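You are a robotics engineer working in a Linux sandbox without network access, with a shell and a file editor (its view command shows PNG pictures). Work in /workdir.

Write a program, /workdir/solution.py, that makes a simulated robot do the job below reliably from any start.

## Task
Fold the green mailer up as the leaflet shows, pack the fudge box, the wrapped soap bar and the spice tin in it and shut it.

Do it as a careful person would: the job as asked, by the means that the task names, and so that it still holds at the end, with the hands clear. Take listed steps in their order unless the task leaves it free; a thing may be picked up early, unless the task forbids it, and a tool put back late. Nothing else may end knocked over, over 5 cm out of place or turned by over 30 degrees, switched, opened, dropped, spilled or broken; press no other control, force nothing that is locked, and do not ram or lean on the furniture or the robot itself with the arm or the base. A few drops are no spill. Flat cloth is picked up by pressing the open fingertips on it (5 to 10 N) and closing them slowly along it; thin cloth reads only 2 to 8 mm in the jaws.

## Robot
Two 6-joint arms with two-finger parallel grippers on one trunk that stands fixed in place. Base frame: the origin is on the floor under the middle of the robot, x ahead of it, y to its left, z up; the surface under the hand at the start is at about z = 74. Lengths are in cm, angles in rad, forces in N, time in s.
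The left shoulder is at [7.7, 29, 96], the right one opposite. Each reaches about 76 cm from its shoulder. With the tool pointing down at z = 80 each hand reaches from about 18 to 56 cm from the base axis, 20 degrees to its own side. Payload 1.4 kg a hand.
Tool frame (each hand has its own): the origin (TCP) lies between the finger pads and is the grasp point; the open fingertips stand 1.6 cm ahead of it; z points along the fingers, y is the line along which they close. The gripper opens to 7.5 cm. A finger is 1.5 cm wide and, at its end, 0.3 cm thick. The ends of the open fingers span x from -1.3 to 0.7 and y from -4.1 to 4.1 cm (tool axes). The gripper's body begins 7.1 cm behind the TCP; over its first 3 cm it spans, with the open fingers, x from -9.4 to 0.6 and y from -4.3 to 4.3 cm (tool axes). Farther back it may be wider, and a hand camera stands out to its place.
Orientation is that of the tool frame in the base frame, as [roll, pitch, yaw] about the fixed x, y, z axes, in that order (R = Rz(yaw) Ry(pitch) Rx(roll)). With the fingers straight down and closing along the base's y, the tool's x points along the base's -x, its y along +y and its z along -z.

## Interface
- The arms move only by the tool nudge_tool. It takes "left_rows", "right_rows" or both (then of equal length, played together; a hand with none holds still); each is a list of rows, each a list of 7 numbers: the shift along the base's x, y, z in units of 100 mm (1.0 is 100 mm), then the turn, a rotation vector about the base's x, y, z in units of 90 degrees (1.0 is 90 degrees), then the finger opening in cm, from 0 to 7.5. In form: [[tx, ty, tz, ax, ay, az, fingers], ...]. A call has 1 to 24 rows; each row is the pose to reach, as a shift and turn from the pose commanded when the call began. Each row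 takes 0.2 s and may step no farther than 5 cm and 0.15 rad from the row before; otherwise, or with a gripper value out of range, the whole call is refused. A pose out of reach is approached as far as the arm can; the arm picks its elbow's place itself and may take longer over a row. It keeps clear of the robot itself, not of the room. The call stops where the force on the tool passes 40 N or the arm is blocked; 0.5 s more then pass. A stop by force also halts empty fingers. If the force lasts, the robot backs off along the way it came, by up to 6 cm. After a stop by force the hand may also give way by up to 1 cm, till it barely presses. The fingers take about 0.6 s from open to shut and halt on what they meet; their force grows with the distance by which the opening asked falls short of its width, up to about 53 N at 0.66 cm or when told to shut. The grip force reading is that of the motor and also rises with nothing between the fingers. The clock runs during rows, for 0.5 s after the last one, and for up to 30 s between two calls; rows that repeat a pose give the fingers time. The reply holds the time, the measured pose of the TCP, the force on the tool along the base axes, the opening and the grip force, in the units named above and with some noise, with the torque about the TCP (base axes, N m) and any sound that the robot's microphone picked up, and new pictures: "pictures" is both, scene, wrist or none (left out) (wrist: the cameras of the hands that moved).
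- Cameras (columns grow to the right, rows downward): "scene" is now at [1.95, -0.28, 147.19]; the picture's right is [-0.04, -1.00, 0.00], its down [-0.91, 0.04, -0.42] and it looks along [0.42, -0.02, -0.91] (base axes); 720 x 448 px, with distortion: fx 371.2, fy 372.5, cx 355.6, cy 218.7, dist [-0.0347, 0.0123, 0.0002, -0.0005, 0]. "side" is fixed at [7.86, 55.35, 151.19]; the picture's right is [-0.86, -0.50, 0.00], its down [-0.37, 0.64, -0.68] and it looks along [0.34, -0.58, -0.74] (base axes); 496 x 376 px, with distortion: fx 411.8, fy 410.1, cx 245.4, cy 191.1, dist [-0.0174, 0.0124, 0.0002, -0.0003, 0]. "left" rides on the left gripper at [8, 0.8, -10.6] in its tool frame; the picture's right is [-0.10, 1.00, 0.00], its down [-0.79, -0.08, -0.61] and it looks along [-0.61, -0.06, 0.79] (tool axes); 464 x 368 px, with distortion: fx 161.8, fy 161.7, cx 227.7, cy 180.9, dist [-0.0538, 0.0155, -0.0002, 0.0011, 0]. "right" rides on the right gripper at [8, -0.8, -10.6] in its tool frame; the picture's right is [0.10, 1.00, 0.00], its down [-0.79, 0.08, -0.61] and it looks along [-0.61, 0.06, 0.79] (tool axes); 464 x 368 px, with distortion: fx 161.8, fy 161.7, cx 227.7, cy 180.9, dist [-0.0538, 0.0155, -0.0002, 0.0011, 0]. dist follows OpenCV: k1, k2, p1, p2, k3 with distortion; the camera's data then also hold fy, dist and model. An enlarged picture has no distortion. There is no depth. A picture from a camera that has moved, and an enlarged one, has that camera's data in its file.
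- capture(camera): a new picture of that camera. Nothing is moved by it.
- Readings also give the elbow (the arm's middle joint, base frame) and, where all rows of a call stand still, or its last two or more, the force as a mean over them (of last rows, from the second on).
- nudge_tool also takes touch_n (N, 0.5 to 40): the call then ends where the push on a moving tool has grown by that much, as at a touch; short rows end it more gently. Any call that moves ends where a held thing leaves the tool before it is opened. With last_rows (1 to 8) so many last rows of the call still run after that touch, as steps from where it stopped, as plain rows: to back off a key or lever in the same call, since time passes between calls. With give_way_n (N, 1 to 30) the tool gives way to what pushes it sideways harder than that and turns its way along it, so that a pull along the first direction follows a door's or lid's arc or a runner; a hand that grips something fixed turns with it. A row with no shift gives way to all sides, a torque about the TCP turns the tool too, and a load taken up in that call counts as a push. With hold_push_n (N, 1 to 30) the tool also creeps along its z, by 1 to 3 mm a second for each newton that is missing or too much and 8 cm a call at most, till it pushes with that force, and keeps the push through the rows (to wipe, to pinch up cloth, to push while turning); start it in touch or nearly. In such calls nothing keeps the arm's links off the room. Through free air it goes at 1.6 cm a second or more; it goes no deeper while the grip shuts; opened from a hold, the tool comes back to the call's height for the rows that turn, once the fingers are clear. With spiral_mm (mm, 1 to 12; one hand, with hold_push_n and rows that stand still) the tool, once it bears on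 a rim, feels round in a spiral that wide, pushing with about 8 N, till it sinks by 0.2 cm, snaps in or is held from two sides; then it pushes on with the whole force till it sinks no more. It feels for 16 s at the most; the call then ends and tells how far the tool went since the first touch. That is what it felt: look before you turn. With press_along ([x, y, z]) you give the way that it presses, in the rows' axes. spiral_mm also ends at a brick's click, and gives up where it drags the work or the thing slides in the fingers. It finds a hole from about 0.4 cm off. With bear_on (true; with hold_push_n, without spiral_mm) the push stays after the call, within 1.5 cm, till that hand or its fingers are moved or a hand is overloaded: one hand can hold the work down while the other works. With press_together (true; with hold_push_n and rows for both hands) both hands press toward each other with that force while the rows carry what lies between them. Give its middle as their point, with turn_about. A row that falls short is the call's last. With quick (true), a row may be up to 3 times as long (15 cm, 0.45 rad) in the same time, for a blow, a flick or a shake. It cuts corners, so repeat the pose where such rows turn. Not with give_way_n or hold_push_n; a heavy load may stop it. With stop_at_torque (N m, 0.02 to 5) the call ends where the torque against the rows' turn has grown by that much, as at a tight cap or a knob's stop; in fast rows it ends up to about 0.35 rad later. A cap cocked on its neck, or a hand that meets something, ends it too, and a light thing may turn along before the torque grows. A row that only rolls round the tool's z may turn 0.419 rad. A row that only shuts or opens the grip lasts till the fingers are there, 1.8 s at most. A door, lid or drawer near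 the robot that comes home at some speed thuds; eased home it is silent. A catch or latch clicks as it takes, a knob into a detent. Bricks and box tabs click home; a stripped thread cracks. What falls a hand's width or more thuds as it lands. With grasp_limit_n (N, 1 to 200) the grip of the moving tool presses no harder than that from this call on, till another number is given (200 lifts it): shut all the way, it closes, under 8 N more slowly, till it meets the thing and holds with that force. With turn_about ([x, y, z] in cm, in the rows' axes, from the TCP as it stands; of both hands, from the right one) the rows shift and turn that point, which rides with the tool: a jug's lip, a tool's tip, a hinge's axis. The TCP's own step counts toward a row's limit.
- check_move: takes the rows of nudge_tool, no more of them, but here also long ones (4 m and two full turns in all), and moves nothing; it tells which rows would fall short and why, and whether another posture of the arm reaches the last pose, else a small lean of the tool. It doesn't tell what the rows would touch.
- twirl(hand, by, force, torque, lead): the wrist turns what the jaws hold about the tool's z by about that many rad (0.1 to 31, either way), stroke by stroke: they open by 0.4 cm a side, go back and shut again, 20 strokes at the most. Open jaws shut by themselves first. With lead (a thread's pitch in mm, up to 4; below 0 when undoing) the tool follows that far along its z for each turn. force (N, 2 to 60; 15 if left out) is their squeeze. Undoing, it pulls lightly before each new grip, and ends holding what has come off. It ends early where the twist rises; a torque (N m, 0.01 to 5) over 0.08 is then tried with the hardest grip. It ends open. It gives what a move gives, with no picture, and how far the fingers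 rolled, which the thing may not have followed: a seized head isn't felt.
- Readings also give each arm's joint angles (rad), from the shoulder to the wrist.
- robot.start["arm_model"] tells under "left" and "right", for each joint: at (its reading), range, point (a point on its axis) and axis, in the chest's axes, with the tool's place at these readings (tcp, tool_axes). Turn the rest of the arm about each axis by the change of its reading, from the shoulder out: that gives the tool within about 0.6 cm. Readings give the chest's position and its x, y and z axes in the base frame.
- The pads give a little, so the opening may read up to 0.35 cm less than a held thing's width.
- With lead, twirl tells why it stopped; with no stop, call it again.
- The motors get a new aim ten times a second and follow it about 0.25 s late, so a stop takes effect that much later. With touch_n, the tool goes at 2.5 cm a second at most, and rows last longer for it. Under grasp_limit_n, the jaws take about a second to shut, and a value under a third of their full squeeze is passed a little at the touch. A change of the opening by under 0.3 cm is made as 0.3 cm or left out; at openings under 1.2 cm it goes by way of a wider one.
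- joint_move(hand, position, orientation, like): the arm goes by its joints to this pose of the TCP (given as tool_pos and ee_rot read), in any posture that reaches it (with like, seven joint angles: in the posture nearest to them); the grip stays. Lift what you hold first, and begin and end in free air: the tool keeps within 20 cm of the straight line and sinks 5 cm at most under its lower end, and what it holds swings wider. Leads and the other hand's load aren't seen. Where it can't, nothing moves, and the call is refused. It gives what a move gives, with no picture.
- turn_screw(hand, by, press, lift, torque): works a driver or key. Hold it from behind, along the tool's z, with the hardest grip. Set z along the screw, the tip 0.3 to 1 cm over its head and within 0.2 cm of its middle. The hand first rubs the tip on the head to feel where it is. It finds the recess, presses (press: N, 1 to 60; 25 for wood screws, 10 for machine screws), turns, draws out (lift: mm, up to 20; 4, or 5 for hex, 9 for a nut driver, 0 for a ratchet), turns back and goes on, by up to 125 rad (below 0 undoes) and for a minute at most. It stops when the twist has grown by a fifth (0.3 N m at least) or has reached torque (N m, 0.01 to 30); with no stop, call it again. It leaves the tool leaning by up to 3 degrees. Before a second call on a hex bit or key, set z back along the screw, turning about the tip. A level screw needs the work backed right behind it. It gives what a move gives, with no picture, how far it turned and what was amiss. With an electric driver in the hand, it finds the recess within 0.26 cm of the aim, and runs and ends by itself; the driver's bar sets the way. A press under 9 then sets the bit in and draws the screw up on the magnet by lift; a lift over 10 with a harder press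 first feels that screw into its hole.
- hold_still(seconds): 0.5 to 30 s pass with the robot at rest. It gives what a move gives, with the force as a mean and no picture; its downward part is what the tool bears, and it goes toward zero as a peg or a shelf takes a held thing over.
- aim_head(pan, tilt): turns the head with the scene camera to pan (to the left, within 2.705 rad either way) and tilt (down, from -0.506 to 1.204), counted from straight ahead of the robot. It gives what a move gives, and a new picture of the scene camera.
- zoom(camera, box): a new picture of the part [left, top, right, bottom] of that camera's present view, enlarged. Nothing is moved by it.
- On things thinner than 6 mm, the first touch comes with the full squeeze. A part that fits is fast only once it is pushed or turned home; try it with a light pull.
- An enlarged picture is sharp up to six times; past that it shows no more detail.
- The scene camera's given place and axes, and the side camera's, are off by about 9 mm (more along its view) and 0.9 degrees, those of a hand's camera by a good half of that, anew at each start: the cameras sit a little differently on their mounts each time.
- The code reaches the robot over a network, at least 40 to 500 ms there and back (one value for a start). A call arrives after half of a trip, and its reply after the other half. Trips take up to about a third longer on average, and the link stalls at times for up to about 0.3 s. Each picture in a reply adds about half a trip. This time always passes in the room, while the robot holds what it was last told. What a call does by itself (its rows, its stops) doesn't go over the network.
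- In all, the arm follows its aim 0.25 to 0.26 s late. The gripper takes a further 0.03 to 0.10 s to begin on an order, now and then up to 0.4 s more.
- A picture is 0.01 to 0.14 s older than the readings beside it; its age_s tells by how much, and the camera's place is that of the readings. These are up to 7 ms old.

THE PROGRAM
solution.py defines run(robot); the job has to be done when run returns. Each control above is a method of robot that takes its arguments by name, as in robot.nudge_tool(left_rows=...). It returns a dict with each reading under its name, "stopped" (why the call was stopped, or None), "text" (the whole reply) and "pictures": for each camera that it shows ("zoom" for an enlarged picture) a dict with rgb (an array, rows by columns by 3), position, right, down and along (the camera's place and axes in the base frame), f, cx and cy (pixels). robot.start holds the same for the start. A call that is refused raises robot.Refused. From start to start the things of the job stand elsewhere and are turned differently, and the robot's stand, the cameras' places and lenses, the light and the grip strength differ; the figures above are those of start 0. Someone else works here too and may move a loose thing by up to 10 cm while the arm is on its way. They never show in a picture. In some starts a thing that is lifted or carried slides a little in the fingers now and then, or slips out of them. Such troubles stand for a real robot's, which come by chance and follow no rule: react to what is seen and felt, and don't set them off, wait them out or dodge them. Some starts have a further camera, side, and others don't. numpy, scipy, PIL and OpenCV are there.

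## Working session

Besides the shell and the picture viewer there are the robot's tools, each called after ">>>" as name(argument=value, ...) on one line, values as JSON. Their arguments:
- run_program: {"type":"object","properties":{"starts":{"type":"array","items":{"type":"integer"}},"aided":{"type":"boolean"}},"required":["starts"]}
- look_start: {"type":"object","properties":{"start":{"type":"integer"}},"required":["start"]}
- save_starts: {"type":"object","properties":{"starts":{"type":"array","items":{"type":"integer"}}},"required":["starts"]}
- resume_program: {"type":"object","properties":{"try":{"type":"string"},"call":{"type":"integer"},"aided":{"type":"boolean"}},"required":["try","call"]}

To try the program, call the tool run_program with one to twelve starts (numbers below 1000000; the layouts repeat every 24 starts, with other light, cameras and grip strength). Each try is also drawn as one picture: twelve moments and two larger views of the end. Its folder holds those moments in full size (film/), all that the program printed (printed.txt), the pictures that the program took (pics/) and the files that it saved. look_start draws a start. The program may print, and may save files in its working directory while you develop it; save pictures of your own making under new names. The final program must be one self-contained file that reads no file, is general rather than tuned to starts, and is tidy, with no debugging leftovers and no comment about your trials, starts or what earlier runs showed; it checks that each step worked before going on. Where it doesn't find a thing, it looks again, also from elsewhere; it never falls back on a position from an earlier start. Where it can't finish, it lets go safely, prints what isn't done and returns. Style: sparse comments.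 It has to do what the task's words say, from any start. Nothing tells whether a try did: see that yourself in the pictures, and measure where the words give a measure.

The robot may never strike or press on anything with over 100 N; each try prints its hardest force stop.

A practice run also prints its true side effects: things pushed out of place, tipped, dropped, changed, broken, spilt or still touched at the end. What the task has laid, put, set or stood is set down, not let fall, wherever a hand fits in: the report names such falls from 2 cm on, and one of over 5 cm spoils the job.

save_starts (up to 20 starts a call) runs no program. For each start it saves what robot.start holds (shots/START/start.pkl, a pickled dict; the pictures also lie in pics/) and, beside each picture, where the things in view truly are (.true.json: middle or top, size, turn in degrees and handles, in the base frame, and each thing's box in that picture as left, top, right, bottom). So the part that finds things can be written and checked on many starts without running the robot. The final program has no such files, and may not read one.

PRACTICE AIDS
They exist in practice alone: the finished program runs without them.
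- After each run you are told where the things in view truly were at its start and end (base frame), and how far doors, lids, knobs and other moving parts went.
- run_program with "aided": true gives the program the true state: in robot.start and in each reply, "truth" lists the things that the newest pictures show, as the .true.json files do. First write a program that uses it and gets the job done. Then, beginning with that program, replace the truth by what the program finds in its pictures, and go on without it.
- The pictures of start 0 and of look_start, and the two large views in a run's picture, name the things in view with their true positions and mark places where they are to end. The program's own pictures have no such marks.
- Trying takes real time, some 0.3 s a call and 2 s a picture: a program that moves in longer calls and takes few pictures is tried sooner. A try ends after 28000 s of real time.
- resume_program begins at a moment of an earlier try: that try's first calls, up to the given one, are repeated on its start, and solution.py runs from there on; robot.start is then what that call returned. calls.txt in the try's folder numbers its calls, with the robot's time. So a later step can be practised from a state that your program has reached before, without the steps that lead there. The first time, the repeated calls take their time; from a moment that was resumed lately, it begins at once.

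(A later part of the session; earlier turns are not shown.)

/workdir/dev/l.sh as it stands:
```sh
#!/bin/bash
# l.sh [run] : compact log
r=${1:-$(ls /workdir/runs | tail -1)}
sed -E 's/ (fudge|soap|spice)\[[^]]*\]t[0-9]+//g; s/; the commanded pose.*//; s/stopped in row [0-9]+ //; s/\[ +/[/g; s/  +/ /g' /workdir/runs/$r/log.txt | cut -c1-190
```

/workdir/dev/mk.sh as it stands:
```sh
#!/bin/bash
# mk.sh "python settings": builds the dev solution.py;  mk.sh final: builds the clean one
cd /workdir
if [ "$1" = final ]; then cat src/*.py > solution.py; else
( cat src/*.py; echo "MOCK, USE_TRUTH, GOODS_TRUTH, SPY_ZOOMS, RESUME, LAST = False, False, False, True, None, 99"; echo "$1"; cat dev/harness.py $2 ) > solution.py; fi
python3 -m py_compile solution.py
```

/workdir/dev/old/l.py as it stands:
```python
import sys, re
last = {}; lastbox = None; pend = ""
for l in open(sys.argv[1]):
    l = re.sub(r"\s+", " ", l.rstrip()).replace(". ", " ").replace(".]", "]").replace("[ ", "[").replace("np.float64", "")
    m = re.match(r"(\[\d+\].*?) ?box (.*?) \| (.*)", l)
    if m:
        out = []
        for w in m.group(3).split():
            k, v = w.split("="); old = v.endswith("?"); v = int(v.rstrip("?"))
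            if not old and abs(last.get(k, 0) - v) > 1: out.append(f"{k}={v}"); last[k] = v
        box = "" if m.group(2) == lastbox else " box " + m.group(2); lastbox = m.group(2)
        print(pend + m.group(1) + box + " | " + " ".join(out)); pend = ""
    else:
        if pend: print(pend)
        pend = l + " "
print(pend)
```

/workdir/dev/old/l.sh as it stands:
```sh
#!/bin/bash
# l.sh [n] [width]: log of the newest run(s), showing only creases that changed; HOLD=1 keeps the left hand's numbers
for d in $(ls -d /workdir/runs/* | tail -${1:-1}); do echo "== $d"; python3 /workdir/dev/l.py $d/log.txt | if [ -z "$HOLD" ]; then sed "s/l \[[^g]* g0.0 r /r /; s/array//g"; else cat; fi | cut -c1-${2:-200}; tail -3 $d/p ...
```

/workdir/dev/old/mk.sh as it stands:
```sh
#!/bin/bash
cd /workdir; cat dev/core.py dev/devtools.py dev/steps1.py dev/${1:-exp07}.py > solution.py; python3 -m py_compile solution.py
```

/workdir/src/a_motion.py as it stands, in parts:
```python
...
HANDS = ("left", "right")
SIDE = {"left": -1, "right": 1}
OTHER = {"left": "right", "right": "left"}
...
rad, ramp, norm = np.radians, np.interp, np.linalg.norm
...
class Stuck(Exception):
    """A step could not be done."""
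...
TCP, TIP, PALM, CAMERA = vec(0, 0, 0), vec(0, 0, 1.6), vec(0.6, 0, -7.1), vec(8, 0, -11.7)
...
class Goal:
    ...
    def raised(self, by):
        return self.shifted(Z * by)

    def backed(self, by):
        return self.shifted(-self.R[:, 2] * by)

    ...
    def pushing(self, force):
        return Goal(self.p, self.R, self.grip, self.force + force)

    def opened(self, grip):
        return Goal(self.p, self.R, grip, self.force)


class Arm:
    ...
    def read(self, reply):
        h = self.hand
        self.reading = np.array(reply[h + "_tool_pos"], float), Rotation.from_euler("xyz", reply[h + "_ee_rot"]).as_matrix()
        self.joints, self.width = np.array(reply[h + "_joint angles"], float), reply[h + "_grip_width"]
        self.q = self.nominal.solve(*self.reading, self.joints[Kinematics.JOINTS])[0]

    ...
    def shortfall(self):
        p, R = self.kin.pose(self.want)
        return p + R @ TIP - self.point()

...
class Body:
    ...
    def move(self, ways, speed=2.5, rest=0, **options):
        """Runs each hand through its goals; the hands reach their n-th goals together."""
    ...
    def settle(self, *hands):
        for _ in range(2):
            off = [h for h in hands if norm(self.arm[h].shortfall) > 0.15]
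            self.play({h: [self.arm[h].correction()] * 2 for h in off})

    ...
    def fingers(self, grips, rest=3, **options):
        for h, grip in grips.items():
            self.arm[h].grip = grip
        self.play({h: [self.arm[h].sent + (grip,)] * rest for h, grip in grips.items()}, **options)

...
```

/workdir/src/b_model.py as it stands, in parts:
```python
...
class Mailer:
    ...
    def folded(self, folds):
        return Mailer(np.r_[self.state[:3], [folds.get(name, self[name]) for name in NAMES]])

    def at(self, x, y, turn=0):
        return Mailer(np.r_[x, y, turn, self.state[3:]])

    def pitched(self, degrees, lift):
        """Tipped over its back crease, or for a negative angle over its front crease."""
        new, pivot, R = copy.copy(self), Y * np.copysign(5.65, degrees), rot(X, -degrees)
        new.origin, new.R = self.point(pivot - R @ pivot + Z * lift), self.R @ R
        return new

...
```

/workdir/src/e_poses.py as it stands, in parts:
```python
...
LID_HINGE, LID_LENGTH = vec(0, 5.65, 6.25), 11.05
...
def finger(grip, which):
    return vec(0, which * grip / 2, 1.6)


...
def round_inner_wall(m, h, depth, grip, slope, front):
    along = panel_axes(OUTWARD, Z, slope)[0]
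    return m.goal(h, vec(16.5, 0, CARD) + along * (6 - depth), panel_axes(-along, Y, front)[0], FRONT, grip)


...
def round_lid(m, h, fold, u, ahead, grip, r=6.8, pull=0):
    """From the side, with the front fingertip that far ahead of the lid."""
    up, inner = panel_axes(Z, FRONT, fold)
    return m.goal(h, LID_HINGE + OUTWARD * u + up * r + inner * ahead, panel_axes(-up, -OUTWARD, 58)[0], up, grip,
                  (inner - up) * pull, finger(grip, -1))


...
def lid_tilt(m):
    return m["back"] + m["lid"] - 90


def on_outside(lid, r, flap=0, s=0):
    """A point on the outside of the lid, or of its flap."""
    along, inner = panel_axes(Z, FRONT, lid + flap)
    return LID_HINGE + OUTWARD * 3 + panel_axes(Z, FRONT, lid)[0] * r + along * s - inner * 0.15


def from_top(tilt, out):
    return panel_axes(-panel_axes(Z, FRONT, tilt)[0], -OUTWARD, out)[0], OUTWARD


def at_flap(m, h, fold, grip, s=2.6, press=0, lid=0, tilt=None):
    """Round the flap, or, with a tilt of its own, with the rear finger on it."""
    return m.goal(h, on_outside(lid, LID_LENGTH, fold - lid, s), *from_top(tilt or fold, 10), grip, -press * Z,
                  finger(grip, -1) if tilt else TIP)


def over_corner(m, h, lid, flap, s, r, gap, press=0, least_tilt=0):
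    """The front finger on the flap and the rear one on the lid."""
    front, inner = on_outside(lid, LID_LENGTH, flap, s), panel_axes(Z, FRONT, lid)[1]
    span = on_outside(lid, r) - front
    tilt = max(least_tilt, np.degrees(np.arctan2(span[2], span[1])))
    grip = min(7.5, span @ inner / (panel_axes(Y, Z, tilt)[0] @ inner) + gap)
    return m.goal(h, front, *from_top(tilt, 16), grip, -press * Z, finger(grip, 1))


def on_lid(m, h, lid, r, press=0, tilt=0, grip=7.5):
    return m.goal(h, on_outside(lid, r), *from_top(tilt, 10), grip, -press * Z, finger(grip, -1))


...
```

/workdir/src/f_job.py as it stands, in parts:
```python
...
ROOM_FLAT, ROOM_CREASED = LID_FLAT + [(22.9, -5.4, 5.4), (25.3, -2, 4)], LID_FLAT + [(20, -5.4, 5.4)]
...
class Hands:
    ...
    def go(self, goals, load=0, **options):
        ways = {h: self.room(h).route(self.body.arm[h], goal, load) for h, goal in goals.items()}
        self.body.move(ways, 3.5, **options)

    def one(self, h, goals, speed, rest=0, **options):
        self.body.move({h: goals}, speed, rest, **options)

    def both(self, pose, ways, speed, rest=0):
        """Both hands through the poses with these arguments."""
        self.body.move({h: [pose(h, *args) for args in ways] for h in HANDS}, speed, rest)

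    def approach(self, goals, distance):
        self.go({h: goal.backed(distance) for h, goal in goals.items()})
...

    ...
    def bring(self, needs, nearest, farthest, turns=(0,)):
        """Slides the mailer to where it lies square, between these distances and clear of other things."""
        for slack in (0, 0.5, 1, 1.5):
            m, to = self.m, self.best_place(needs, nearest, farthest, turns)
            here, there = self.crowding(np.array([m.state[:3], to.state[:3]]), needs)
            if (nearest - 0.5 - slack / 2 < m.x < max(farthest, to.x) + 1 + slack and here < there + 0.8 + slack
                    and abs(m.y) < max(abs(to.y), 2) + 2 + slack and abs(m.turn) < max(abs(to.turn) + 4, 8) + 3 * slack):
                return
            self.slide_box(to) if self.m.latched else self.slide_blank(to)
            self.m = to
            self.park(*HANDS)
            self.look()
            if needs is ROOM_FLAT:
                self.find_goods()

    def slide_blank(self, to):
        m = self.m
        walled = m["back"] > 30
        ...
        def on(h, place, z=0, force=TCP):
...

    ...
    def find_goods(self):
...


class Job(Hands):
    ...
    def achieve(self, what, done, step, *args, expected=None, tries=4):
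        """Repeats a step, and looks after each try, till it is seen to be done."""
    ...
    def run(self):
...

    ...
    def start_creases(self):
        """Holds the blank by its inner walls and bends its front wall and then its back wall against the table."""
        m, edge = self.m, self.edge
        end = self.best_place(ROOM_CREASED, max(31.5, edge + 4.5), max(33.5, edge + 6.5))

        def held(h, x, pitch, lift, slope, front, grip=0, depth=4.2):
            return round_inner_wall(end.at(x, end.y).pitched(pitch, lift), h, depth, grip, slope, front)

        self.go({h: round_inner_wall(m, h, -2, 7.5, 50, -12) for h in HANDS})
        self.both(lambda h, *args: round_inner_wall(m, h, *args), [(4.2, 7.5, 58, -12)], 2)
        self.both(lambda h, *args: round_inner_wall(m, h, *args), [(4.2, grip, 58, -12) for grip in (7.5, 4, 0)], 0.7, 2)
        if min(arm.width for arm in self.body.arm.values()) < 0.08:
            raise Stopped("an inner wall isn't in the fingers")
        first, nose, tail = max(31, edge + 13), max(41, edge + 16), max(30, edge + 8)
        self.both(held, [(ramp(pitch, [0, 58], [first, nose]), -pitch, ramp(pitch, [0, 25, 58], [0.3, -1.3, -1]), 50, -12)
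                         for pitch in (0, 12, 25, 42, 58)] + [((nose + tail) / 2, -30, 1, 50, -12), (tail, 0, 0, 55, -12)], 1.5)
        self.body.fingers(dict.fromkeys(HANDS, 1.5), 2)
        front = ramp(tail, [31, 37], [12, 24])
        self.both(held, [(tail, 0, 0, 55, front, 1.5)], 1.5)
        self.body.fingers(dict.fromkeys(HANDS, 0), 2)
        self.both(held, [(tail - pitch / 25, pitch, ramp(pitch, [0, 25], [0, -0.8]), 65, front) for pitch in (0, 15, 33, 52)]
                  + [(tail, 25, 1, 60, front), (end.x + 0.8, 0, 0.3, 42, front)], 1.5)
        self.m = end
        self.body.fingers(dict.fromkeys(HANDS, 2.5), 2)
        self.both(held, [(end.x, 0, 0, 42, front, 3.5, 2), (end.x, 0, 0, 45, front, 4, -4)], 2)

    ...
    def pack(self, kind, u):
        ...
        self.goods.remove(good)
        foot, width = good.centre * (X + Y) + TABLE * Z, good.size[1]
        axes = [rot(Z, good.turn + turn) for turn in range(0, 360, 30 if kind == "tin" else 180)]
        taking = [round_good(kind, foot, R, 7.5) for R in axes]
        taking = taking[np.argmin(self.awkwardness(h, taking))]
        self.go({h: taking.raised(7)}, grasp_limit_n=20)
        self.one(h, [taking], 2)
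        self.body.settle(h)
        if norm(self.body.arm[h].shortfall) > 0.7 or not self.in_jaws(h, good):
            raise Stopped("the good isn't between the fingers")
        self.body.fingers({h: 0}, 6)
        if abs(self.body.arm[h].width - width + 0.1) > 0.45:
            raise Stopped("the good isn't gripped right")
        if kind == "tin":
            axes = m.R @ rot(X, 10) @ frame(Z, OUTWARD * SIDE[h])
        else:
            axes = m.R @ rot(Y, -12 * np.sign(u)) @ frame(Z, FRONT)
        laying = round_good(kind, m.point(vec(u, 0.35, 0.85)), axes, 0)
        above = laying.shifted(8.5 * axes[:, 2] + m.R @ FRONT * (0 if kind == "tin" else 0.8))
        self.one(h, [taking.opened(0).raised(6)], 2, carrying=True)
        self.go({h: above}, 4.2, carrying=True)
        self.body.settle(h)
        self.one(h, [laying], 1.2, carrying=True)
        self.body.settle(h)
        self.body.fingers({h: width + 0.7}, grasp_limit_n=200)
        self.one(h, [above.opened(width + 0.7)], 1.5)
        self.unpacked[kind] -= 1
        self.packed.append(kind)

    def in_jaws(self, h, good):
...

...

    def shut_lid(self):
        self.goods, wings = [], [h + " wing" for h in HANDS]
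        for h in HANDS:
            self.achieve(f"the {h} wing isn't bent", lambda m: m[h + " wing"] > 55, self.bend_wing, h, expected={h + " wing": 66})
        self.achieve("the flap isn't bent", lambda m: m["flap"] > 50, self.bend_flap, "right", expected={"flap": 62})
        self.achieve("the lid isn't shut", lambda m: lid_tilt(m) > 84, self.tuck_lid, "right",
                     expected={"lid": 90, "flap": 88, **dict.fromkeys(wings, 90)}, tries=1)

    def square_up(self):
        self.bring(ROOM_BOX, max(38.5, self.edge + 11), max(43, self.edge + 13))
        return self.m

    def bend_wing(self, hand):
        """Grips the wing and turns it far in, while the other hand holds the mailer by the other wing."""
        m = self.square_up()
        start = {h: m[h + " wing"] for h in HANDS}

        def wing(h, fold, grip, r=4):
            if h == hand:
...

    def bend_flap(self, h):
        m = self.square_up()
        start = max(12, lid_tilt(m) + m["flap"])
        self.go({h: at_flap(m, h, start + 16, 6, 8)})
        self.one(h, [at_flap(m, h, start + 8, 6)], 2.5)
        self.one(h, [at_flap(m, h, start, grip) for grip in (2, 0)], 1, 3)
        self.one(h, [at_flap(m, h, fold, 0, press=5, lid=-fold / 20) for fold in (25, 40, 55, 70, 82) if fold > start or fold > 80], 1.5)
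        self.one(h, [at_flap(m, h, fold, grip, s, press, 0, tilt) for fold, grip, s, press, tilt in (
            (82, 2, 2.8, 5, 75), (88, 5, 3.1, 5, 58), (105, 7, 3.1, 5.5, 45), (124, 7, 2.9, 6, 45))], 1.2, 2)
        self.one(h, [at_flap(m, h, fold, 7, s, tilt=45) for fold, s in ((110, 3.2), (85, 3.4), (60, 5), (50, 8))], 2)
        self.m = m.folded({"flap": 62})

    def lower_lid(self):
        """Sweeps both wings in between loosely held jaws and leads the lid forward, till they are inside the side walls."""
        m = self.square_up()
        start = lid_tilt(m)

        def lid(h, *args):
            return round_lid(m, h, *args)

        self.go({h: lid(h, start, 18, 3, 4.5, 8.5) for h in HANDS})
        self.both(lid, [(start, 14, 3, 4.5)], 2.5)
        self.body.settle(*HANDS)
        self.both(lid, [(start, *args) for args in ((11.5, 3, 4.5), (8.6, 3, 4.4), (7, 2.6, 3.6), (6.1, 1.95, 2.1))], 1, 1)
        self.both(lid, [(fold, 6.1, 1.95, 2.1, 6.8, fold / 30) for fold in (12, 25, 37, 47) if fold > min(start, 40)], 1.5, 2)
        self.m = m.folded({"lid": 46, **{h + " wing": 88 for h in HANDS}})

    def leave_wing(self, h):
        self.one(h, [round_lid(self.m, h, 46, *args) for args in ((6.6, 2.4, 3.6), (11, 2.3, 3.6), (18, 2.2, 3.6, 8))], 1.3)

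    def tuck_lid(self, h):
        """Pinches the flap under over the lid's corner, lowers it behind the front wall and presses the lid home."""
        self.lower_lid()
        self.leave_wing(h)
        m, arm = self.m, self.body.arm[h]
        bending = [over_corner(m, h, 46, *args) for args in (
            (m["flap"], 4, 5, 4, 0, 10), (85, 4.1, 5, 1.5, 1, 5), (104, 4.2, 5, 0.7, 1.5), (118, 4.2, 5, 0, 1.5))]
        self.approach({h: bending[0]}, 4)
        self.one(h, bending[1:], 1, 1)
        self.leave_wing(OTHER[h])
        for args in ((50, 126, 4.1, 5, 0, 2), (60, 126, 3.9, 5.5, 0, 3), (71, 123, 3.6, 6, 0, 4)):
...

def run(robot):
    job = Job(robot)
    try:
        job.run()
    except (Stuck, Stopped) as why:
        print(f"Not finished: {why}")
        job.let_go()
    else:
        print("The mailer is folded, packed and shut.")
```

```bash
cd /workdir && python3 - <<'EOF'
import re
p='src/f_job.py'; s=open(p).read()

s=s.replace('''        def held(h, x, pitch, lift, slope, front, grip=0, depth=4.2):
            return round_inner_wall(end.at(x, end.y).pitched(pitch, lift), h, depth, grip, slope, front)
''','''        def held(h, x, pitch, lift, slope, front, grip=0, depth=4.2):
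            goal = round_inner_wall(end.at(x, end.y).pitched(pitch, lift), h, depth, grip, slope, front)
            return goal.pushing(-Y * SIDE[h] * ramp(pitch, [-40, -10], [6, 0]))
''')
s=s.replace('''(tail, 0, 0, 55, -12)], 1.5)
        self.body.fingers(dict.fromkeys(HANDS, 1.5), 2)
        front = ramp(tail, [31, 37], [12, 24])
        self.both(held, [(tail, 0, 0, 55, front, 1.5)], 1.5)
        self.body.fingers(dict.fromkeys(HANDS, 0), 2)
''','''(tail, 0, 0, 42, -12)], 1.5)
        self.body.fingers(dict.fromkeys(HANDS, 3), 2)
        front = ramp(tail, [31, 37], [12, 24])
        self.both(held, [(tail, 0, 0, 42, front, 3)], 1.5)
        self.body.fingers(dict.fromkeys(HANDS, 0), 2)
''')

s=s.replace('''            if needs is ROOM_FLAT:
                self.find_goods()
''','''            if needs is ROOM_FLAT:
                self.find_goods()
        if abs(self.m.turn) > 25 or not nearest - 5 < self.m.x < farthest + 7:
            raise Stuck("the mailer can't be slid within reach")
''')

old=s[s.index("    def shut_lid(self):"):s.index("    def square_up(self):")]
new='''    def shut_lid(self):
        self.goods, wings = [], [h + " wing" for h in HANDS]

        def shut(m):
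            return lid_tilt(m) > 84 and min(m[wing] for wing in wings) > 60

        for _ in range(4):
            if lid_tilt(self.m) < 60:
                self.achieve("the lid isn't open", lambda m: lid_tilt(m) < 16, self.open_lid, expected={"lid": 0})
                for h in HANDS:
                    self.achieve(f"the {h} wing isn't bent", lambda m: m[h + " wing"] > 55, self.bend_wing, h, expected={h + " wing": 66})
                self.achieve("the flap isn't bent", lambda m: m["flap"] > 50, self.bend_flap, "right", expected={"flap": 62})
            with suppress(Stuck):
                return self.achieve("", shut, self.tuck_lid if lid_tilt(self.m) < 60 else self.press_lid, "right",
                                    expected={"lid": 90, "flap": 88, **dict.fromkeys(wings, 90)}, tries=1)
        raise Stuck("the lid isn't shut")

'''
s=s.replace(old,new)

old=s[s.index("    def bend_flap(self, h):"):s.index("def run(robot):")]
new='''    def bend_flap(self, h):
        """Grips the flap and turns it level; then the rear finger alone pushes it on."""
        m = self.square_up()
        lid, start = lid_tilt(m), lid_tilt(m) + m["flap"]

        def round_flap(fold, grip, s=2.6, more=0, press=0):
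            lean_back = ramp(fold, [start, max(start + 1, 82)], [lid, -4])
            return at_flap(m, h, lean_back, fold, max(fold, 12) + more, grip, s, press, TIP)

        def behind_flap(fold, tilt, grip, s, press=0):
            return at_flap(m, h, 0, fold, tilt, grip, s, press, finger(grip, -1))

        self.go({h: round_flap(start + 8, 7.5, 8, 8)})
        self.one(h, [round_flap(start + 4, 7.5, more=4)], 2.5)
        self.one(h, [round_flap(start, grip) for grip in (2, 0)], 1, 3)
        self.one(h, [round_flap(fold, 0, press=5) for fold in (10, 25, 40, 55, 70, 82) if fold > start or fold > 80], 1.5)
        self.one(h, [behind_flap(*args) for args in ((82, 75, 2, 2.8, 5), (88, 58, 5, 3.1, 5), (105, 45, 7, 3.1, 5.5), (124, 45, 7, 2.9, 6))], 1.2, 2)
        self.one(h, [behind_flap(fold, 45, 7, s) for fold, s in ((110, 3.2), (85, 3.4), (60, 5), (50, 8))], 2)
        self.m = m.folded({"flap": 62})

    def swing_lid(self, to):
        """Sweeps both wings in between loosely held jaws and leads the lid to that tilt."""
        m = self.square_up()
        start = lid_tilt(m)

        def lid(h, *args):
            return round_lid(m, h, *args)

        ahead = ramp(start, [30, 45], [3, 2.3])
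        self.go({h: lid(h, start, 18, ahead, 4.5, 8.5) for h in HANDS})
        self.both(lid, [(start, 14, ahead, 4.5)], 2.5)
        self.body.settle(*HANDS)
        self.both(lid, [(start, *args) for args in ((11.5, ahead, 4.5), (8.6, ahead, 4.4), (7, ahead - 0.4, 3.6), (6.1, 1.95, 2.1))], 1, 1)
        self.both(lid, [(fold, 6.1, 1.95, 2.1, 6.8, max(0, to / 47 * fold / 30)) for fold in np.linspace(start, to, 5)[1:]], 1.5, 2)
        self.m = m.folded({"lid": to, **{h + " wing": 88 for h in HANDS}})

    def leave_wings(self, *hands):
        ways = (6.6, 2.4, 3.6), (11, 2.3, 3.6), (18, 2.2, 3.6, 8)
        self.body.move({h: [round_lid(self.m, h, max(0, self.m["lid"] - 1), *args) for args in ways] for h in hands}, 1.3)

    def open_lid(self):
        self.swing_lid(-22)
        self.m = self.m.folded({"lid": 0})
        self.leave_wings(*HANDS)

    def tuck_lid(self, h):
        """Pinches the flap under over the lid's corner and lowers it behind the front wall."""
        self.swing_lid(47)
        self.leave_wings(h)
        m, arm = self.m, self.body.arm[h]
        bending = [over_corner(m, h, 46, *args) for args in (
            (m["flap"], 4, 5, 4, 0, 10), (85, 4.1, 5, 1.5, 1, 5), (104, 4.2, 5, 0.7, 1.5), (118, 4.2, 5, 0, 1.5))]
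        self.approach({h: bending[0]}, 4)
        self.one(h, bending[1:], 1, 1)
        self.leave_wings(OTHER[h])
        for args in ((50, 126, 4.1, 5, 0, 2), (60, 126, 3.9, 5.5, 0, 3), (71, 123, 3.6, 6, 0, 4)):
            self.one(h, [over_corner(m, h, *args)], 1, 1)
        if arm.shortfall[2] < -1.2:
            return self.one(h, bending[::-1] + [bending[0].backed(5)], 1.2)
        for args in ((73, 6.3, 4, 8, 5.3), (76, 6.5, 5, 3)):
            self.one(h, [on_lid(m, h, *args)], 1, 2)
        self.press_lid(h, False)

    def press_lid(self, h, from_afar=True):
        m = self.square_up() if from_afar else self.m
        if from_afar:
            self.approach({h: on_lid(m, h, lid_tilt(m), 7)}, 6)
        for args in ((86, 7, 7), (93, 7, 12, -3)):
            self.one(h, [on_lid(m, h, *args)], 1, 2)
        self.one(h, [on_lid(m, h, 90, 6.5), on_lid(m, h, 90, 6.5).raised(8)], 2)
        self.m = m.folded({"lid": 90, "flap": 88})


'''
s=s.replace(old,new)
# wrist pictures for development of the in-hand check
s=s.replace('''        self.one(h, [taking.opened(0).raised(6)], 2, carrying=True)
        self.go({h: above}, 4.2, carrying=True)
        self.body.settle(h)
''','''        self.in_jaws(h, good)
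        self.one(h, [taking.opened(0).raised(6)], 2, carrying=True)
        self.go({h: above}, 4.2, carrying=True)
        self.body.settle(h)
        self.in_jaws(h, good)
''')
s=s.replace('''        self.one(h, [above.opened(width + 0.7)], 1.5)
''','''        self.one(h, [above.opened(width + 0.7)], 1.5)
        self.in_jaws(h, good)
''')
open(p,'w').write(s)

p='src/e_poses.py'; s=open(p).read()
old=s[s.index("def at_flap("):s.index("def over_corner(")]
new='''def at_flap(m, h, lid, fold, tilt, grip, s, press, at):
    return m.goal(h, on_outside(lid, LID_LENGTH, fold - lid, s), *from_top(tilt, 10), grip, -press * Z, at)


'''
s=s.replace(old,new)
open(p,'w').write(s)
EOF
cat dev/mock.py; time python3 dev/mock.py 3 7 2>&1 | tail -30
```

```text
"""Kinematic dry run: python3 dev/mock.py layouts... ; prints reach, keep-out and clearance troubles."""
import sys, glob, json, pickle, os, time
src = "".join(open(f).read() for f in sorted(glob.glob("/workdir/src/*.py")))
exec(src + "\nMOCK, USE_TRUTH, GOODS_TRUTH, SPY_ZOOMS, RESUME, LAST = True, True, True, False, None, 99\n" + open("/workdir/dev/harness.py").read())
os.chdir("/tmp")
class Mock:
    Refused = KeyError
    def __init__(s, n):
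        s.start = pickle.load(open(f"/workdir/shots/{n}/start.pkl", "rb")); T = {}
        for f in sorted(glob.glob(f"/workdir/shots/{n}/pics/*.true.json")):
            d = json.load(open(f))
            for t in (d if isinstance(d, list) else d.get("things", d)): T.setdefault(t["name"], t)
        s.start["truth"] = list(T.values()); s.arm = {h: Arm(h, s.start) for h in HANDS}; s.t = 0; s.bad = {}
    def flag(s, what, value):
        key = (s.spy.k if "k" in vars(s.spy) else 0, s.spy.step, what); s.bad[key] = max(s.bad.get(key, -99), value)
    def nudge_tool(s, left_rows=None, right_rows=None, **k):
        rows = {h: r for h, r in (("left", left_rows), ("right", right_rows)) if r}; base = {h: s.arm[h].sent for h in rows}; job = s.spy.job
        assert len({len(r) for r in rows.values()}) == 1
        free = job.m and sys._getframe(5).f_code.co_name == "go"
        room = Room(np.r_[job.things(), job.m.surface()] if free else job.clutter) if job.m else None
        for i in range(len(next(iter(rows.values())))):
            for h, r in rows.items():
                a, r = s.arm[h], r[i]; p, R = base[h][0] + vec(*r[:3]) * 10, turned(vec(*r[3:6]) * np.pi / 2) @ base[h][1]
                assert norm(p - a.sent[0]) < 5 and norm(rotvec(R @ a.sent[1].T)) < 0.15 and 0 <= r[6] <= 7.5
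                a.sent = p, R; a.q, miss = a.kin.solve(p, R, a.q); a.width = r[6]
                if miss > 1.5: s.flag(h + " cmd miss", miss)
                cam = p + R @ vec(8, 0, -11.7)
                if cam[0] < 19 and cam[2] < 93: s.flag(h + " keepout", 19 - cam[0])
                if room:
                    c, rr = a.kin.spheres(a.q, a.width); keep = slice(None) if free else c[:, 2] > 79; gap = (room.clearance(c) - rr)[keep].min()
                    if gap < 0.3: s.flag(h + (" route" if free else " clutter/body"), -gap)
            (c1, r1), (c2, r2) = (a.kin.spheres(a.q, a.width) for a in s.arm.values())
            gap = (norm(c1[:, None] - c2, axis=-1) - r1[:, None] - r2).min()
            if gap < 4.2: s.flag("arms gap", -gap)
            s.t += 0.2
        s.t += 0.9; out = dict(stopped=None, text="heard: click" if s.spy.step == "roll_side" else "", t=s.t)
        for h, a in s.arm.items():
            b = job.body.arm[h]; p, R = b.nominal.pose(b.want)
            w = a.width if a.width > 0.3 else 4.6 if s.spy.step == "pack" else 0.2
            out.update({h + "_tool_pos": p, h + "_ee_rot": Rotation.from_matrix(R).as_euler("xyz"), h + "_joint angles": np.insert(b.want, 2, 0), h + "_grip_width": w})
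        return out
    def aim_head(s, **k): return dict(text="", pictures=s.start["pictures"])
    capture = aim_head
    def joint_move(s, **k): raise KeyError()
_path = Arm.path
def path(a, goal, speed):
    out = _path(a, goal, speed); p, R = a.kin.pose(out[-1, :6]); miss = norm(np.r_[p - goal.p, 20 * rotvec(R @ goal.R.T)])
    if miss > 0.3: R0.flag(a.hand + " IK miss", miss)
    return out
Arm.path = path
Eyes.gauge_head = lambda e, blank: blank
Eyes.sight = lambda e, h, blank: []
Eyes.wrist = lambda e, h: None
Job.in_jaws = lambda *a: True
_spy = Spy.__init__
def spy(s, robot): _spy(s, robot); robot.spy = s; s.keep = set(s.fresh)
Spy.__init__ = spy
def truth(s, m): s.fresh = set(s.keep); s.derive(); s.fresh = set(); return m.at(*s.pose)
Spy.truth = truth
log = lambda *a: None
if os.environ.get("V"): log = builtins.print
for n in map(int, sys.argv[1:]):
    R0 = Mock(n); t0 = time.time(); builtins.print("layout", n); run(R0)
    for (k, step, what), v in R0.bad.items(): builtins.print(f"   {k} {step}: {what} {v:.1f}")
    builtins.print(f"   cpu {time.time() - t0:.0f}")
layout 3
FINISHED
steps 1 2 3 4 5 6 7 8 9 11 13 14 15 16 18 19 20 21 t 817
   3 raise_back: arms gap -1.8
   6 fold_ears: arms gap -4.0
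   7 fold_ears: arms gap -4.0
   13 roll_side: right keepout 0.0
   13 roll_side: arms gap -2.2
   19 bend_wing: arms gap -2.7
   cpu 18
layout 7
FINISHED
steps 1 2 3 4 5 6 7 8 9 11 13 14 15 16 18 19 20 21 t 816
   3 raise_back: arms gap -1.8
   6 fold_ears: arms gap -4.0
   7 fold_ears: arms gap -4.0
   13 roll_side: right keepout 0.0
   13 roll_side: arms gap -2.2
   19 bend_wing: arms gap -2.7
   cpu 17
real	0m35.983s
user	0m34.173s
sys	0m1.898s
```

```bash
cd /workdir && dev/mk.sh ""
```

```text
(no output)
```

>>> run_program(starts=[26,28,29,30], aided=true)

```text
start 26: the program ran to its end; ended at 944 s after 481 calls; force stops 0; side effects: none; picture: runs/095_start26/film.png
truly, at the start (base frame, cm): green mailer middle [38.6, 1.6, 74.1], turned -86.0 degrees; fudge box middle [34.6, -25.5, 75.0], turned -60.0 degrees; green mailer inside top [39.0, 1.6, 74.3], turned -86.0 degrees; wrapped soap bar middle [48.0, -25.0, 75.0], turned -90.0 degrees; spice tin middle [44.6, 35.1, 75.0], turned -100.0 degrees; green mailer left wall top middle [37.4, 17.8, 74.1], turned to 0.0 degrees (shut 90.0, open 0.0); green mailer right inner wall middle [40.1, -18.0, 74.1], turned to 0.0 degrees (shut 90.0, open 0.0); green mailer left outer wall middle [37.6, 14.4, 74.1], turned to -0.0 degrees (shut 90.0, open 0.0); green mailer left inner wall middle [37.1, 21.1, 74.1], turned to 0.0 degrees (shut 90.0, open 0.0); green mailer right wall top middle [39.8, -14.7, 74.1], turned to 0.0 degrees (shut 90.0, open 0.0); green mailer left front ear middle [29.2, 12.9, 74.1], turned to -0.0 degrees (shut 90.0, open 0.0); green mailer right outer wall middle [39.6, -11.3, 74.1], turned to -0.0 degrees (shut 90.0, open 0.0); green mailer left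 back ear middle [46.3, 14.2, 74.1], turned to 0.0 degrees (shut 90.0, open 0.0); green mailer right front ear middle [31.0, -11.0, 74.1], turned to -0.0 degrees (shut 90.0, open 0.0); green mailer right back ear middle [48.1, -9.7, 74.1], turned to 0.0 degrees (shut 90.0, open 0.0); green mailer front wall middle [30.0, 0.9, 74.1], turned to 0.0 degrees (shut 90.0, open 0.0)
truly, at the end (base frame, cm): green mailer middle [40.5, -0.3, 74.1], turned -92.0 degrees; fudge box middle [40.9, -5.5, 75.3], turned -1.0 degrees; green mailer inside top [40.9, -0.3, 74.3], turned -92.0 degrees; wrapped soap bar middle [41.2, 4.9, 75.3], turned 178.0 degrees; spice tin middle [40.5, -0.5, 75.3], turned 167.0 degrees; green mailer right wall top middle [40.2, -9.8, 80.2], turned to 91.1 degrees (shut 90.0, open 0.0); green mailer left wall top middle [40.8, 9.2, 80.3], turned to 77.8 degrees (shut 90.0, open 0.0); green mailer right front ear middle [37.0, -9.7, 77.1], turned to 89.5 degrees (shut 90.0, open 0.0); green mailer left front ear middle [37.6, 9.3, 77.1], turned to 89.5 degrees (shut 90.0, open 0.0); green mailer right outer wall middle [40.2, -10.2, 77.2], turned to 89.6 degrees (shut 90.0, open 0.0); green mailer right inner wall middle [40.2, -9.4, 77.2], turned to 88.2 degrees (shut 90.0, open 0.0); green mailer left outer wall middle [40.8, 9.5, 77.2], turned to 89.7 degrees (shut 90.0, open 0.0); green mailer right lid wing middle [40.3, -9.0, 77.8], turned to 89.0 degrees (shut 90.0, open 0.0); green mailer left inner wall middle [40.8, 8.8, 77.4], turned to 101.4 degrees (shut 90.0, open 0.0); green mailer left lid wing middle [40.8, 8.4, 77.8], turned to 89.0 degrees (shut 90.0, open 0.0); green mailer right back ear middle [43.3, -9.9, 77.0], turned to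 89.5 degrees (shut 90.0, open 0.0)
truly, parts that move: green mailer left wall top turns from 90 (shut) to 0 (open) degrees: 0 at the start, -2.3 to 79.8 on the way, 77.8 at the end; green mailer right inner wall turns from 90 (shut) to 0 (open) degrees: 0 at the start, 0 to 135.9 on the way, 88.2 at the end; green mailer left outer wall turns from 90 (shut) to 0 (open) degrees: -0 at the start, -6.2 to 92.2 on the way, 89.7 at the end; green mailer left inner wall turns from 90 (shut) to 0 (open) degrees: 0 at the start, 0 to 135.6 on the way, 101.4 at the end; green mailer right wall top turns from 90 (shut) to 0 (open) degrees: 0 at the start, -1.6 to 93.2 on the way, 91.1 at the end; green mailer left front ear turns from 90 (shut) to 0 (open) degrees: -0 at the start, -76.5 to 172 on the way, 89.5 at the end; green mailer right outer wall turns from 90 (shut) to 0 (open) degrees: -0 at the start, -4.5 to 98 on the way, 89.6 at the end; green mailer left back ear turns from 90 (shut) to 0 (open) degrees: 0 at the start, -23.9 to 158.7 on the way, 89.5 at the end
FINISHED
steps 1 2 3 4 5 6 7 8 9 11 12 13 14 15 16 18 19 20 20 21 t 944

start 28: the program ran to its end; ended at 907 s after 454 calls; force stops 0; side effects: none; picture: runs/095_start28/film.png
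truly, at the start (base frame, cm): green mailer middle [38.9, 12.4, 74.1], turned -144.0 degrees; fudge box middle [33.1, -26.4, 75.0], turned -95.0 degrees; green mailer inside top [39.2, 12.1, 74.3], turned -144.0 degrees; wrapped soap bar middle [44.7, -24.8, 75.0], turned -65.0 degrees; spice tin middle [40.7, 34.1, 75.0], turned -75.0 degrees; green mailer front wall middle [33.8, 19.4, 74.1], turned to 0.0 degrees (shut 90.0, open 0.0); green mailer left front ear middle [43.5, 26.4, 74.1], turned to -0.0 degrees (shut 90.0, open 0.0); green mailer right front ear middle [24.2, 12.2, 74.1], turned to -0.0 degrees (shut 90.0, open 0.0); green mailer left outer wall middle [49.3, 20.1, 74.1], turned to -0.0 degrees (shut 90.0, open 0.0); green mailer right outer wall middle [28.5, 4.8, 74.1], turned to -0.0 degrees (shut 90.0, open 0.0); green mailer right lid wing middle [40.4, -8.0, 74.1], turned to 0.0 degrees (shut 90.0, open 0.0); green mailer right back ear middle [34.3, -1.6, 74.1], turned to 0.0 degrees (shut 90.0, open 0.0); green mailer back wall middle [44.1, 5.4, 74.1], turned to -0.0 degrees (shut 90.0, open 0.0); green mailer left wall top middle [52.0, 22.1, 74.1], turned to 0.0 degrees (shut 90.0, open 0.0); green mailer right wall top middle [25.8, 2.8, 74.1], turned to 0.0 degrees (shut 90.0, open 0.0); green mailer right inner wall middle [23.1, 0.8, 74.1], turned to 0.0 degrees (shut 90.0, open 0.0)
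truly, at the end (base frame, cm): green mailer middle [40.4, -0.5, 74.1], turned -90.0 degrees; fudge box middle [31.1, -28.3, 75.0], turned -91.0 degrees; green mailer inside top [40.8, -0.5, 74.3], turned -90.0 degrees; wrapped soap bar middle [44.7, -24.8, 75.0], turned -65.0 degrees; spice tin middle [40.7, 34.1, 75.0], turned -75.0 degrees; green mailer right lid wing middle [46.3, -11.4, 85.8], turned to -1.3 degrees (shut 90.0, open 0.0); green mailer left lid wing middle [46.2, 10.5, 85.8], turned to -3.0 degrees (shut 90.0, open 0.0); green mailer right wall top middle [40.5, -10.0, 80.3], turned to 78.6 degrees (shut 90.0, open 0.0); green mailer right front ear middle [37.3, -10.0, 77.1], turned to 89.5 degrees (shut 90.0, open 0.0); green mailer left wall top middle [40.4, 9.0, 80.3], turned to 78.9 degrees (shut 90.0, open 0.0); green mailer right outer wall middle [40.5, -10.3, 77.2], turned to 89.6 degrees (shut 90.0, open 0.0); green mailer left front ear middle [37.2, 9.0, 77.1], turned to 89.5 degrees (shut 90.0, open 0.0); green mailer right inner wall middle [40.5, -9.6, 77.4], turned to 100.6 degrees (shut 90.0, open 0.0); green mailer left outer wall middle [40.4, 9.4, 77.2], turned to 89.6 degrees (shut 90.0, open 0.0); green mailer left inner wall middle [40.4, 8.7, 77.4], turned to 100.3 degrees (shut 90.0, open 0.0); green mailer right back ear middle [43.7, -10.0, 77.1], turned to 89.5 degrees (shut 90.0, open 0.0)
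truly, parts that move: green mailer front wall turns from 90 (shut) to 0 (open) degrees: 0 at the start, 0 to 160.2 on the way, 89.4 at the end; green mailer left front ear turns from 90 (shut) to 0 (open) degrees: -0 at the start, -73.7 to 172 on the way, 89.5 at the end; green mailer right front ear turns from 90 (shut) to 0 (open) degrees: -0 at the start, -73.7 to 172 on the way, 89.5 at the end; green mailer left outer wall turns from 90 (shut) to 0 (open) degrees: -0 at the start, -6.1 to 92.6 on the way, 89.6 at the end; green mailer right outer wall turns from 90 (shut) to 0 (open) degrees: -0 at the start, -3.6 to 97.2 on the way, 89.6 at the end; green mailer right lid wing turns from 90 (shut) to 0 (open) degrees: 0 at the start, -2.7 to 0.3 on the way, -1.3 at the end; green mailer right back ear turns from 90 (shut) to 0 (open) degrees: 0 at the start, -23 to 155.6 on the way, 89.5 at the end; green mailer back wall turns from 90 (shut) to 0 (open) degrees: -0 at the start, -0 to 147.5 on the way, 89.5 at the end
pack was stopped: the good isn't gripped right
pack was stopped: the good isn't gripped right
NOT FINISHED not all goods are packed
steps 1 2 3 4 5 6 7 8 9 11 12 13 14 14 14 14 14 14 t 904

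start 29: the program ran to its end; ended at 1339 s after 567 calls; force stops 1, the hardest at 40 N; side effects: none; picture: runs/095_start29/film.png
truly, at the start (base frame, cm): green mailer middle [46.4, -3.9, 74.1], turned -71.0 degrees; fudge box middle [41.4, -41.9, 75.0], turned -70.0 degrees; green mailer inside top [46.7, -3.7, 74.3], turned -71.0 degrees; wrapped soap bar middle [53.0, -41.6, 75.0], turned -89.0 degrees; spice tin middle [50.2, 20.1, 75.0], turned -77.0 degrees; green mailer left front ear middle [34.4, 4.7, 74.1], turned to -0.0 degrees (shut 90.0, open 0.0); green mailer left wall top middle [41.1, 11.5, 74.1], turned to 0.0 degrees (shut 90.0, open 0.0); green mailer left outer wall middle [42.2, 8.3, 74.1], turned to -0.0 degrees (shut 90.0, open 0.0); green mailer left inner wall middle [40.0, 14.7, 74.1], turned to 0.0 degrees (shut 90.0, open 0.0); green mailer right front ear middle [42.2, -18.0, 74.1], turned to -0.0 degrees (shut 90.0, open 0.0); green mailer front wall middle [38.2, -6.7, 74.1], turned to 0.0 degrees (shut 90.0, open 0.0); green mailer left back ear middle [50.6, 10.3, 74.1], turned to 0.0 degrees (shut 90.0, open 0.0); green mailer right inner wall middle [52.7, -22.4, 74.1], turned to 0.0 degrees (shut 90.0, open 0.0); green mailer right wall top middle [51.7, -19.3, 74.1], turned to 0.0 degrees (shut 90.0, open 0.0); green mailer right outer wall middle [50.6, -16.1, 74.1], turned to -0.0 degrees (shut 90.0, open 0.0); green mailer back wall middle [54.6, -1.0, 74.1], turned to -0.0 degrees (shut 90.0, open 0.0)
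truly, at the end (base frame, cm): green mailer middle [39.4, -0.1, 74.1], turned -90.0 degrees; fudge box middle [39.5, -5.4, 75.3], turned -1.0 degrees; green mailer inside top [39.8, -0.1, 74.3], turned -90.0 degrees; wrapped soap bar middle [39.7, 5.0, 75.3], turned -1.0 degrees; spice tin middle [39.6, 0.2, 75.3], turned -48.0 degrees; green mailer right lid wing middle [42.6, -9.6, 85.7], turned to 68.4 degrees (shut 90.0, open 0.0); green mailer left lid wing middle [42.6, 9.4, 85.7], turned to 69.0 degrees (shut 90.0, open 0.0); green mailer right wall top middle [39.4, -9.6, 80.3], turned to 79.3 degrees (shut 90.0, open 0.0); green mailer left wall top middle [39.4, 9.5, 80.3], turned to 89.2 degrees (shut 90.0, open 0.0); green mailer right front ear middle [36.2, -9.6, 77.1], turned to 89.5 degrees (shut 90.0, open 0.0); green mailer left front ear middle [36.3, 9.5, 77.1], turned to 89.5 degrees (shut 90.0, open 0.0); green mailer right outer wall middle [39.4, -9.9, 77.2], turned to 89.6 degrees (shut 90.0, open 0.0); green mailer right inner wall middle [39.4, -9.2, 77.4], turned to 99.9 degrees (shut 90.0, open 0.0); green mailer left outer wall middle [39.4, 9.8, 77.2], turned to 89.5 degrees (shut 90.0, open 0.0); green mailer left inner wall middle [39.4, 9.1, 77.3], turned to 90.1 degrees (shut 90.0, open 0.0); green mailer right back ear middle [42.5, -9.6, 77.0], turned to 89.5 degrees (shut 90.0, open 0.0)
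truly, parts that move: green mailer left front ear turns from 90 (shut) to 0 (open) degrees: -0 at the start, -77.1 to 172 on the way, 89.5 at the end; green mailer left wall top turns from 90 (shut) to 0 (open) degrees: 0 at the start, -1.5 to 94.1 on the way, 89.2 at the end; green mailer left outer wall turns from 90 (shut) to 0 (open) degrees: -0 at the start, -2.8 to 92.1 on the way, 89.5 at the end; green mailer left inner wall turns from 90 (shut) to 0 (open) degrees: 0 at the start, 0 to 135.7 on the way, 90.1 at the end; green mailer right front ear turns from 90 (shut) to 0 (open) degrees: -0 at the start, -77.1 to 172 on the way, 89.5 at the end; green mailer front wall turns from 90 (shut) to 0 (open) degrees: 0 at the start, 0 to 161 on the way, 89.5 at the end; green mailer left back ear turns from 90 (shut) to 0 (open) degrees: 0 at the start, -3 to 159.5 on the way, 89.5 at the end; green mailer right inner wall turns from 90 (shut) to 0 (open) degrees: 0 at the start, 0 to 137.2 on the way, 99.9 at the end
start_creases was stopped: stopped in row 3 (right hand): the force on the tool passed its limit at 40 N (the readings are from after the stop); the commanded p
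NOT FINISHED the flap isn't bent
steps 1 2 2 3 4 5 6 7 8 9 11 12 13 14 15 16 18 19 20 20 20 20 t 1338

start 30: the program ran to its end; ended at 958 s after 494 calls; force stops 0; side effects: none; picture: runs/095_start30/film.png
truly, at the start (base frame, cm): green mailer middle [27.9, -6.5, 74.1], turned -70.0 degrees; fudge box middle [28.9, -39.7, 75.0], turned -67.0 degrees; green mailer inside top [28.3, -6.4, 74.3], turned -70.0 degrees; wrapped soap bar middle [40.1, -34.1, 75.0], turned -69.0 degrees; spice tin middle [32.5, 27.0, 75.0], turned -100.0 degrees; green mailer left outer wall middle [23.5, 5.6, 74.1], turned to -0.0 degrees (shut 90.0, open 0.0); green mailer left back ear middle [31.8, 7.7, 74.1], turned to 0.0 degrees (shut 90.0, open 0.0); green mailer left wall top middle [22.3, 8.8, 74.1], turned to 0.0 degrees (shut 90.0, open 0.0); green mailer back wall middle [36.1, -3.5, 74.1], turned to -0.0 degrees (shut 90.0, open 0.0); green mailer left front ear middle [15.7, 1.8, 74.1], turned to -0.0 degrees (shut 90.0, open 0.0); green mailer left inner wall middle [21.1, 11.9, 74.1], turned to 0.0 degrees (shut 90.0, open 0.0); green mailer front wall middle [19.8, -9.5, 74.1], turned to 0.0 degrees (shut 90.0, open 0.0); green mailer left lid wing middle [40.4, 9.8, 74.1], turned to 0.0 degrees (shut 90.0, open 0.0); green mailer lid middle [44.1, -0.5, 74.1], turned to -0.0 degrees (shut 90.0, open 0.0); green mailer right inner wall middle [34.8, -24.9, 74.1], turned to 0.0 degrees (shut 90.0, open 0.0); green mailer right wall top middle [33.6, -21.8, 74.1], turned to 0.0 degrees (shut 90.0, open 0.0)
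truly, at the end (base frame, cm): green mailer middle [41.3, -0.7, 74.1], turned -91.0 degrees; fudge box middle [41.3, -6.1, 75.3], turned -1.0 degrees; green mailer inside top [41.7, -0.7, 74.3], turned -91.0 degrees; wrapped soap bar middle [41.6, 4.4, 75.3], turned 1.0 degrees; spice tin middle [41.4, -0.8, 75.3], turned -160.0 degrees; green mailer right wall top middle [41.1, -10.3, 80.3], turned to 82.1 degrees (shut 90.0, open 0.0); green mailer right front ear middle [37.9, -10.2, 77.1], turned to 89.5 degrees (shut 90.0, open 0.0); green mailer left wall top middle [41.5, 8.8, 80.3], turned to 79.0 degrees (shut 90.0, open 0.0); green mailer right outer wall middle [41.1, -10.6, 77.2], turned to 89.6 degrees (shut 90.0, open 0.0); green mailer left front ear middle [38.3, 8.8, 77.1], turned to 89.5 degrees (shut 90.0, open 0.0); green mailer right inner wall middle [41.1, -9.9, 77.3], turned to 97.2 degrees (shut 90.0, open 0.0); green mailer right lid wing middle [41.2, -9.5, 77.8], turned to 89.0 degrees (shut 90.0, open 0.0); green mailer left outer wall middle [41.5, 9.1, 77.2], turned to 89.6 degrees (shut 90.0, open 0.0); green mailer left inner wall middle [41.5, 8.4, 77.4], turned to 100.2 degrees (shut 90.0, open 0.0); green mailer left lid wing middle [41.5, 8.0, 77.8], turned to 89.0 degrees (shut 90.0, open 0.0); green mailer right back ear middle [44.2, -10.3, 77.0], turned to 89.5 degrees (shut 90.0, open 0.0)
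truly, parts that move: green mailer left outer wall turns from 90 (shut) to 0 (open) degrees: -0 at the start, -6 to 91.7 on the way, 89.6 at the end; green mailer left back ear turns from 90 (shut) to 0 (open) degrees: 0 at the start, -23.1 to 160.1 on the way, 89.5 at the end; green mailer left wall top turns from 90 (shut) to 0 (open) degrees: 0 at the start, -2 to 80.8 on the way, 79 at the end; green mailer back wall turns from 90 (shut) to 0 (open) degrees: -0 at the start, -0 to 147.5 on the way, 91.1 at the end; green mailer left front ear turns from 90 (shut) to 0 (open) degrees: -0 at the start, -78 to 172 on the way, 89.5 at the end; green mailer left inner wall turns from 90 (shut) to 0 (open) degrees: 0 at the start, 0 to 123.8 on the way, 100.2 at the end; green mailer front wall turns from 90 (shut) to 0 (open) degrees: 0 at the start, 0 to 161.2 on the way, 89.3 at the end; green mailer left lid wing turns from 90 (shut) to 0 (open) degrees: 0 at the start, -3.2 to 157.1 on the way, 89 at the end
pack was stopped: the good isn't between the fingers
FINISHED
steps 1 2 3 4 5 6 7 8 9 11 12 13 14 15 15 16 18 19 20 21 t 958
```

```bash
cd /workdir; dev/l.sh 095_start28 | awk '/^== 14/{f=1} f' | head -70
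```

```text
== 14 pack ('block', 5.4) call 401 t 825
 [402] l[5.3 -6.3 10.3] d[0. 0.2 0.1] g4.5 | 
 [403] l[3.7 -6.1 3.5] d[-0.5 0.4 0.3] g4.5 | 
 [404] l[3.4 -5.8 3.5] d[-0.2 0.1 0.3] g0.3 | base=-3
 [405] l[-1. -6.3 3.7] d[-0.5 0.3 0.1] g0.3 | box(40.0,0.4,1)
 [406] l[-1.5 -6. 3.9] d[0. 0.1 -0.1] g0.3 | box(40.3,-0.1,-0)
 [407] l[-1.7 -5.9 3.9] d[0.3 -0.1 -0.1] g3.0 | base=0
 [408] l[0.5 -6.2 10.4] d[0.3 0. 0. ] g3.0 | 
LOOK[410] (40.2,-0.2,-0) s0.81 left right front=88 back=88
 block [44. -25. 75.] turn 138 contrast 0.32 err [-0.3 -0.6 0. ] 23
 block [34.7 -23.3 75. ] turn 46 contrast 0.39 err [2. 2.7 0. ] -39
 tin [40.6 34.3 75. ] turn 0 contrast 0.55 err [-0. -0.1 0. ] 0
 [415] r[23.5 -6.7 7.3] d[0. 0.8 0.3] g7.5 | 
 [416] r[23.5 -6.7 0.3] d[0.1 0.8 0.3] g7.5 | 
 [417] r[23.6 -5.5 0.6] d[-0. -0.4 0. ] g7.5 | 
 [418] r[23.6 -6. 0.6] d[-0. 0.1 0.1] g7.5 | 
 [420] r[23.4 -6. 0.7] d[0.1 0.1 -0.1] g5.0 |
PRINT pack was stopped: the good isn't gripped right
 [421] r[23.3 -6.1 0.7] d[0.1 0.1 -0. ] g7.0 | 
 [422] r[25.7 -8.2 8.1] d[0.2 -0. -0.1] g7.0 | 
LOOK[424] (40.2,-0.2,-0) s0.79 left right front=88 back=88
== 14 pack ('block', 5.4) call 424 t 866
 block [44.1 -24.9 75. ] turn 124 contrast 0.31 err [-0.2 -0.4 0. ] 9
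 block [34.9 -22.9 75. ] turn 44 contrast 0.42 err [2.3 3.9 0. ] -30
 tin [40.6 34.3 75. ] turn 0 contrast 0.55 err [-0. -0.1 0. ] 0
 [429] r[23.2 -6.5 7.4] d[-0. 0.8 0.3] g7.5 | 
 [430] r[23.1 -6.6 0.3] d[0. 0.8 0.3] g7.5 | 
 [431] r[23.1 -5. 0.8] d[0. -0.7 -0.2] g7.5 | 
 [432] r[23.1 -6. 0.6] d[0.1 0.3 0.1] g7.5 | 
 [434] r[22.9 -6.3 0.6] d[0.2 0.5 0.1] g0.0 |
PRINT pack was stopped: the good isn't gripped right
 [435] r[22.9 -6.8 0.4] d[0.1 0.5 0.1] g2.0 | 
 [436] r[25.1 -8.6 8. ] d[0.2 0.1 -0.1] g2.0 | 
LOOK[438] (40.2,-0.2,-0) s0.80 left right front=88 back=88
== 14 pack ('block', 5.4) call 438 t 890
 tin [40.6 34.3 75. ] turn 0 contrast 0.55 err [-0. -0.1 0. ] 0
LOOK[442] (40.2,-0.2,-0) s0.82 left right front=88 back=88
== 14 pack ('block', 5.4) call 442 t 892
 tin [40.6 34.3 75. ] turn 0 contrast 0.55 err [-0. -0.1 0. ] 0
LOOK[446] (40.2,-0.2,-0) s0.81 left right front=88 back=88
== 14 pack ('block', 5.4) call 446 t 896
 tin [40.6 34.3 75. ] turn 0 contrast 0.55 err [-0. -0.1 0. ] 0
LOOK[450] (40.2,-0.2,-0) s0.78 left right front=88 back=88
== 14 pack ('block', 5.4) call 450 t 900
 tin [40.6 34.3 75. ] turn 0 contrast 0.55 err [-0. -0.1 0. ] 0
LOOK[454] (40.2,-0.2,-0) s0.82 left right front=88 back=88
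PRINT NOT FINISHED not all goods are packed
PRINT steps 1 2 3 4 5 6 7 8 9 11 12 13 14 14 14 14 14 14 t 904
```

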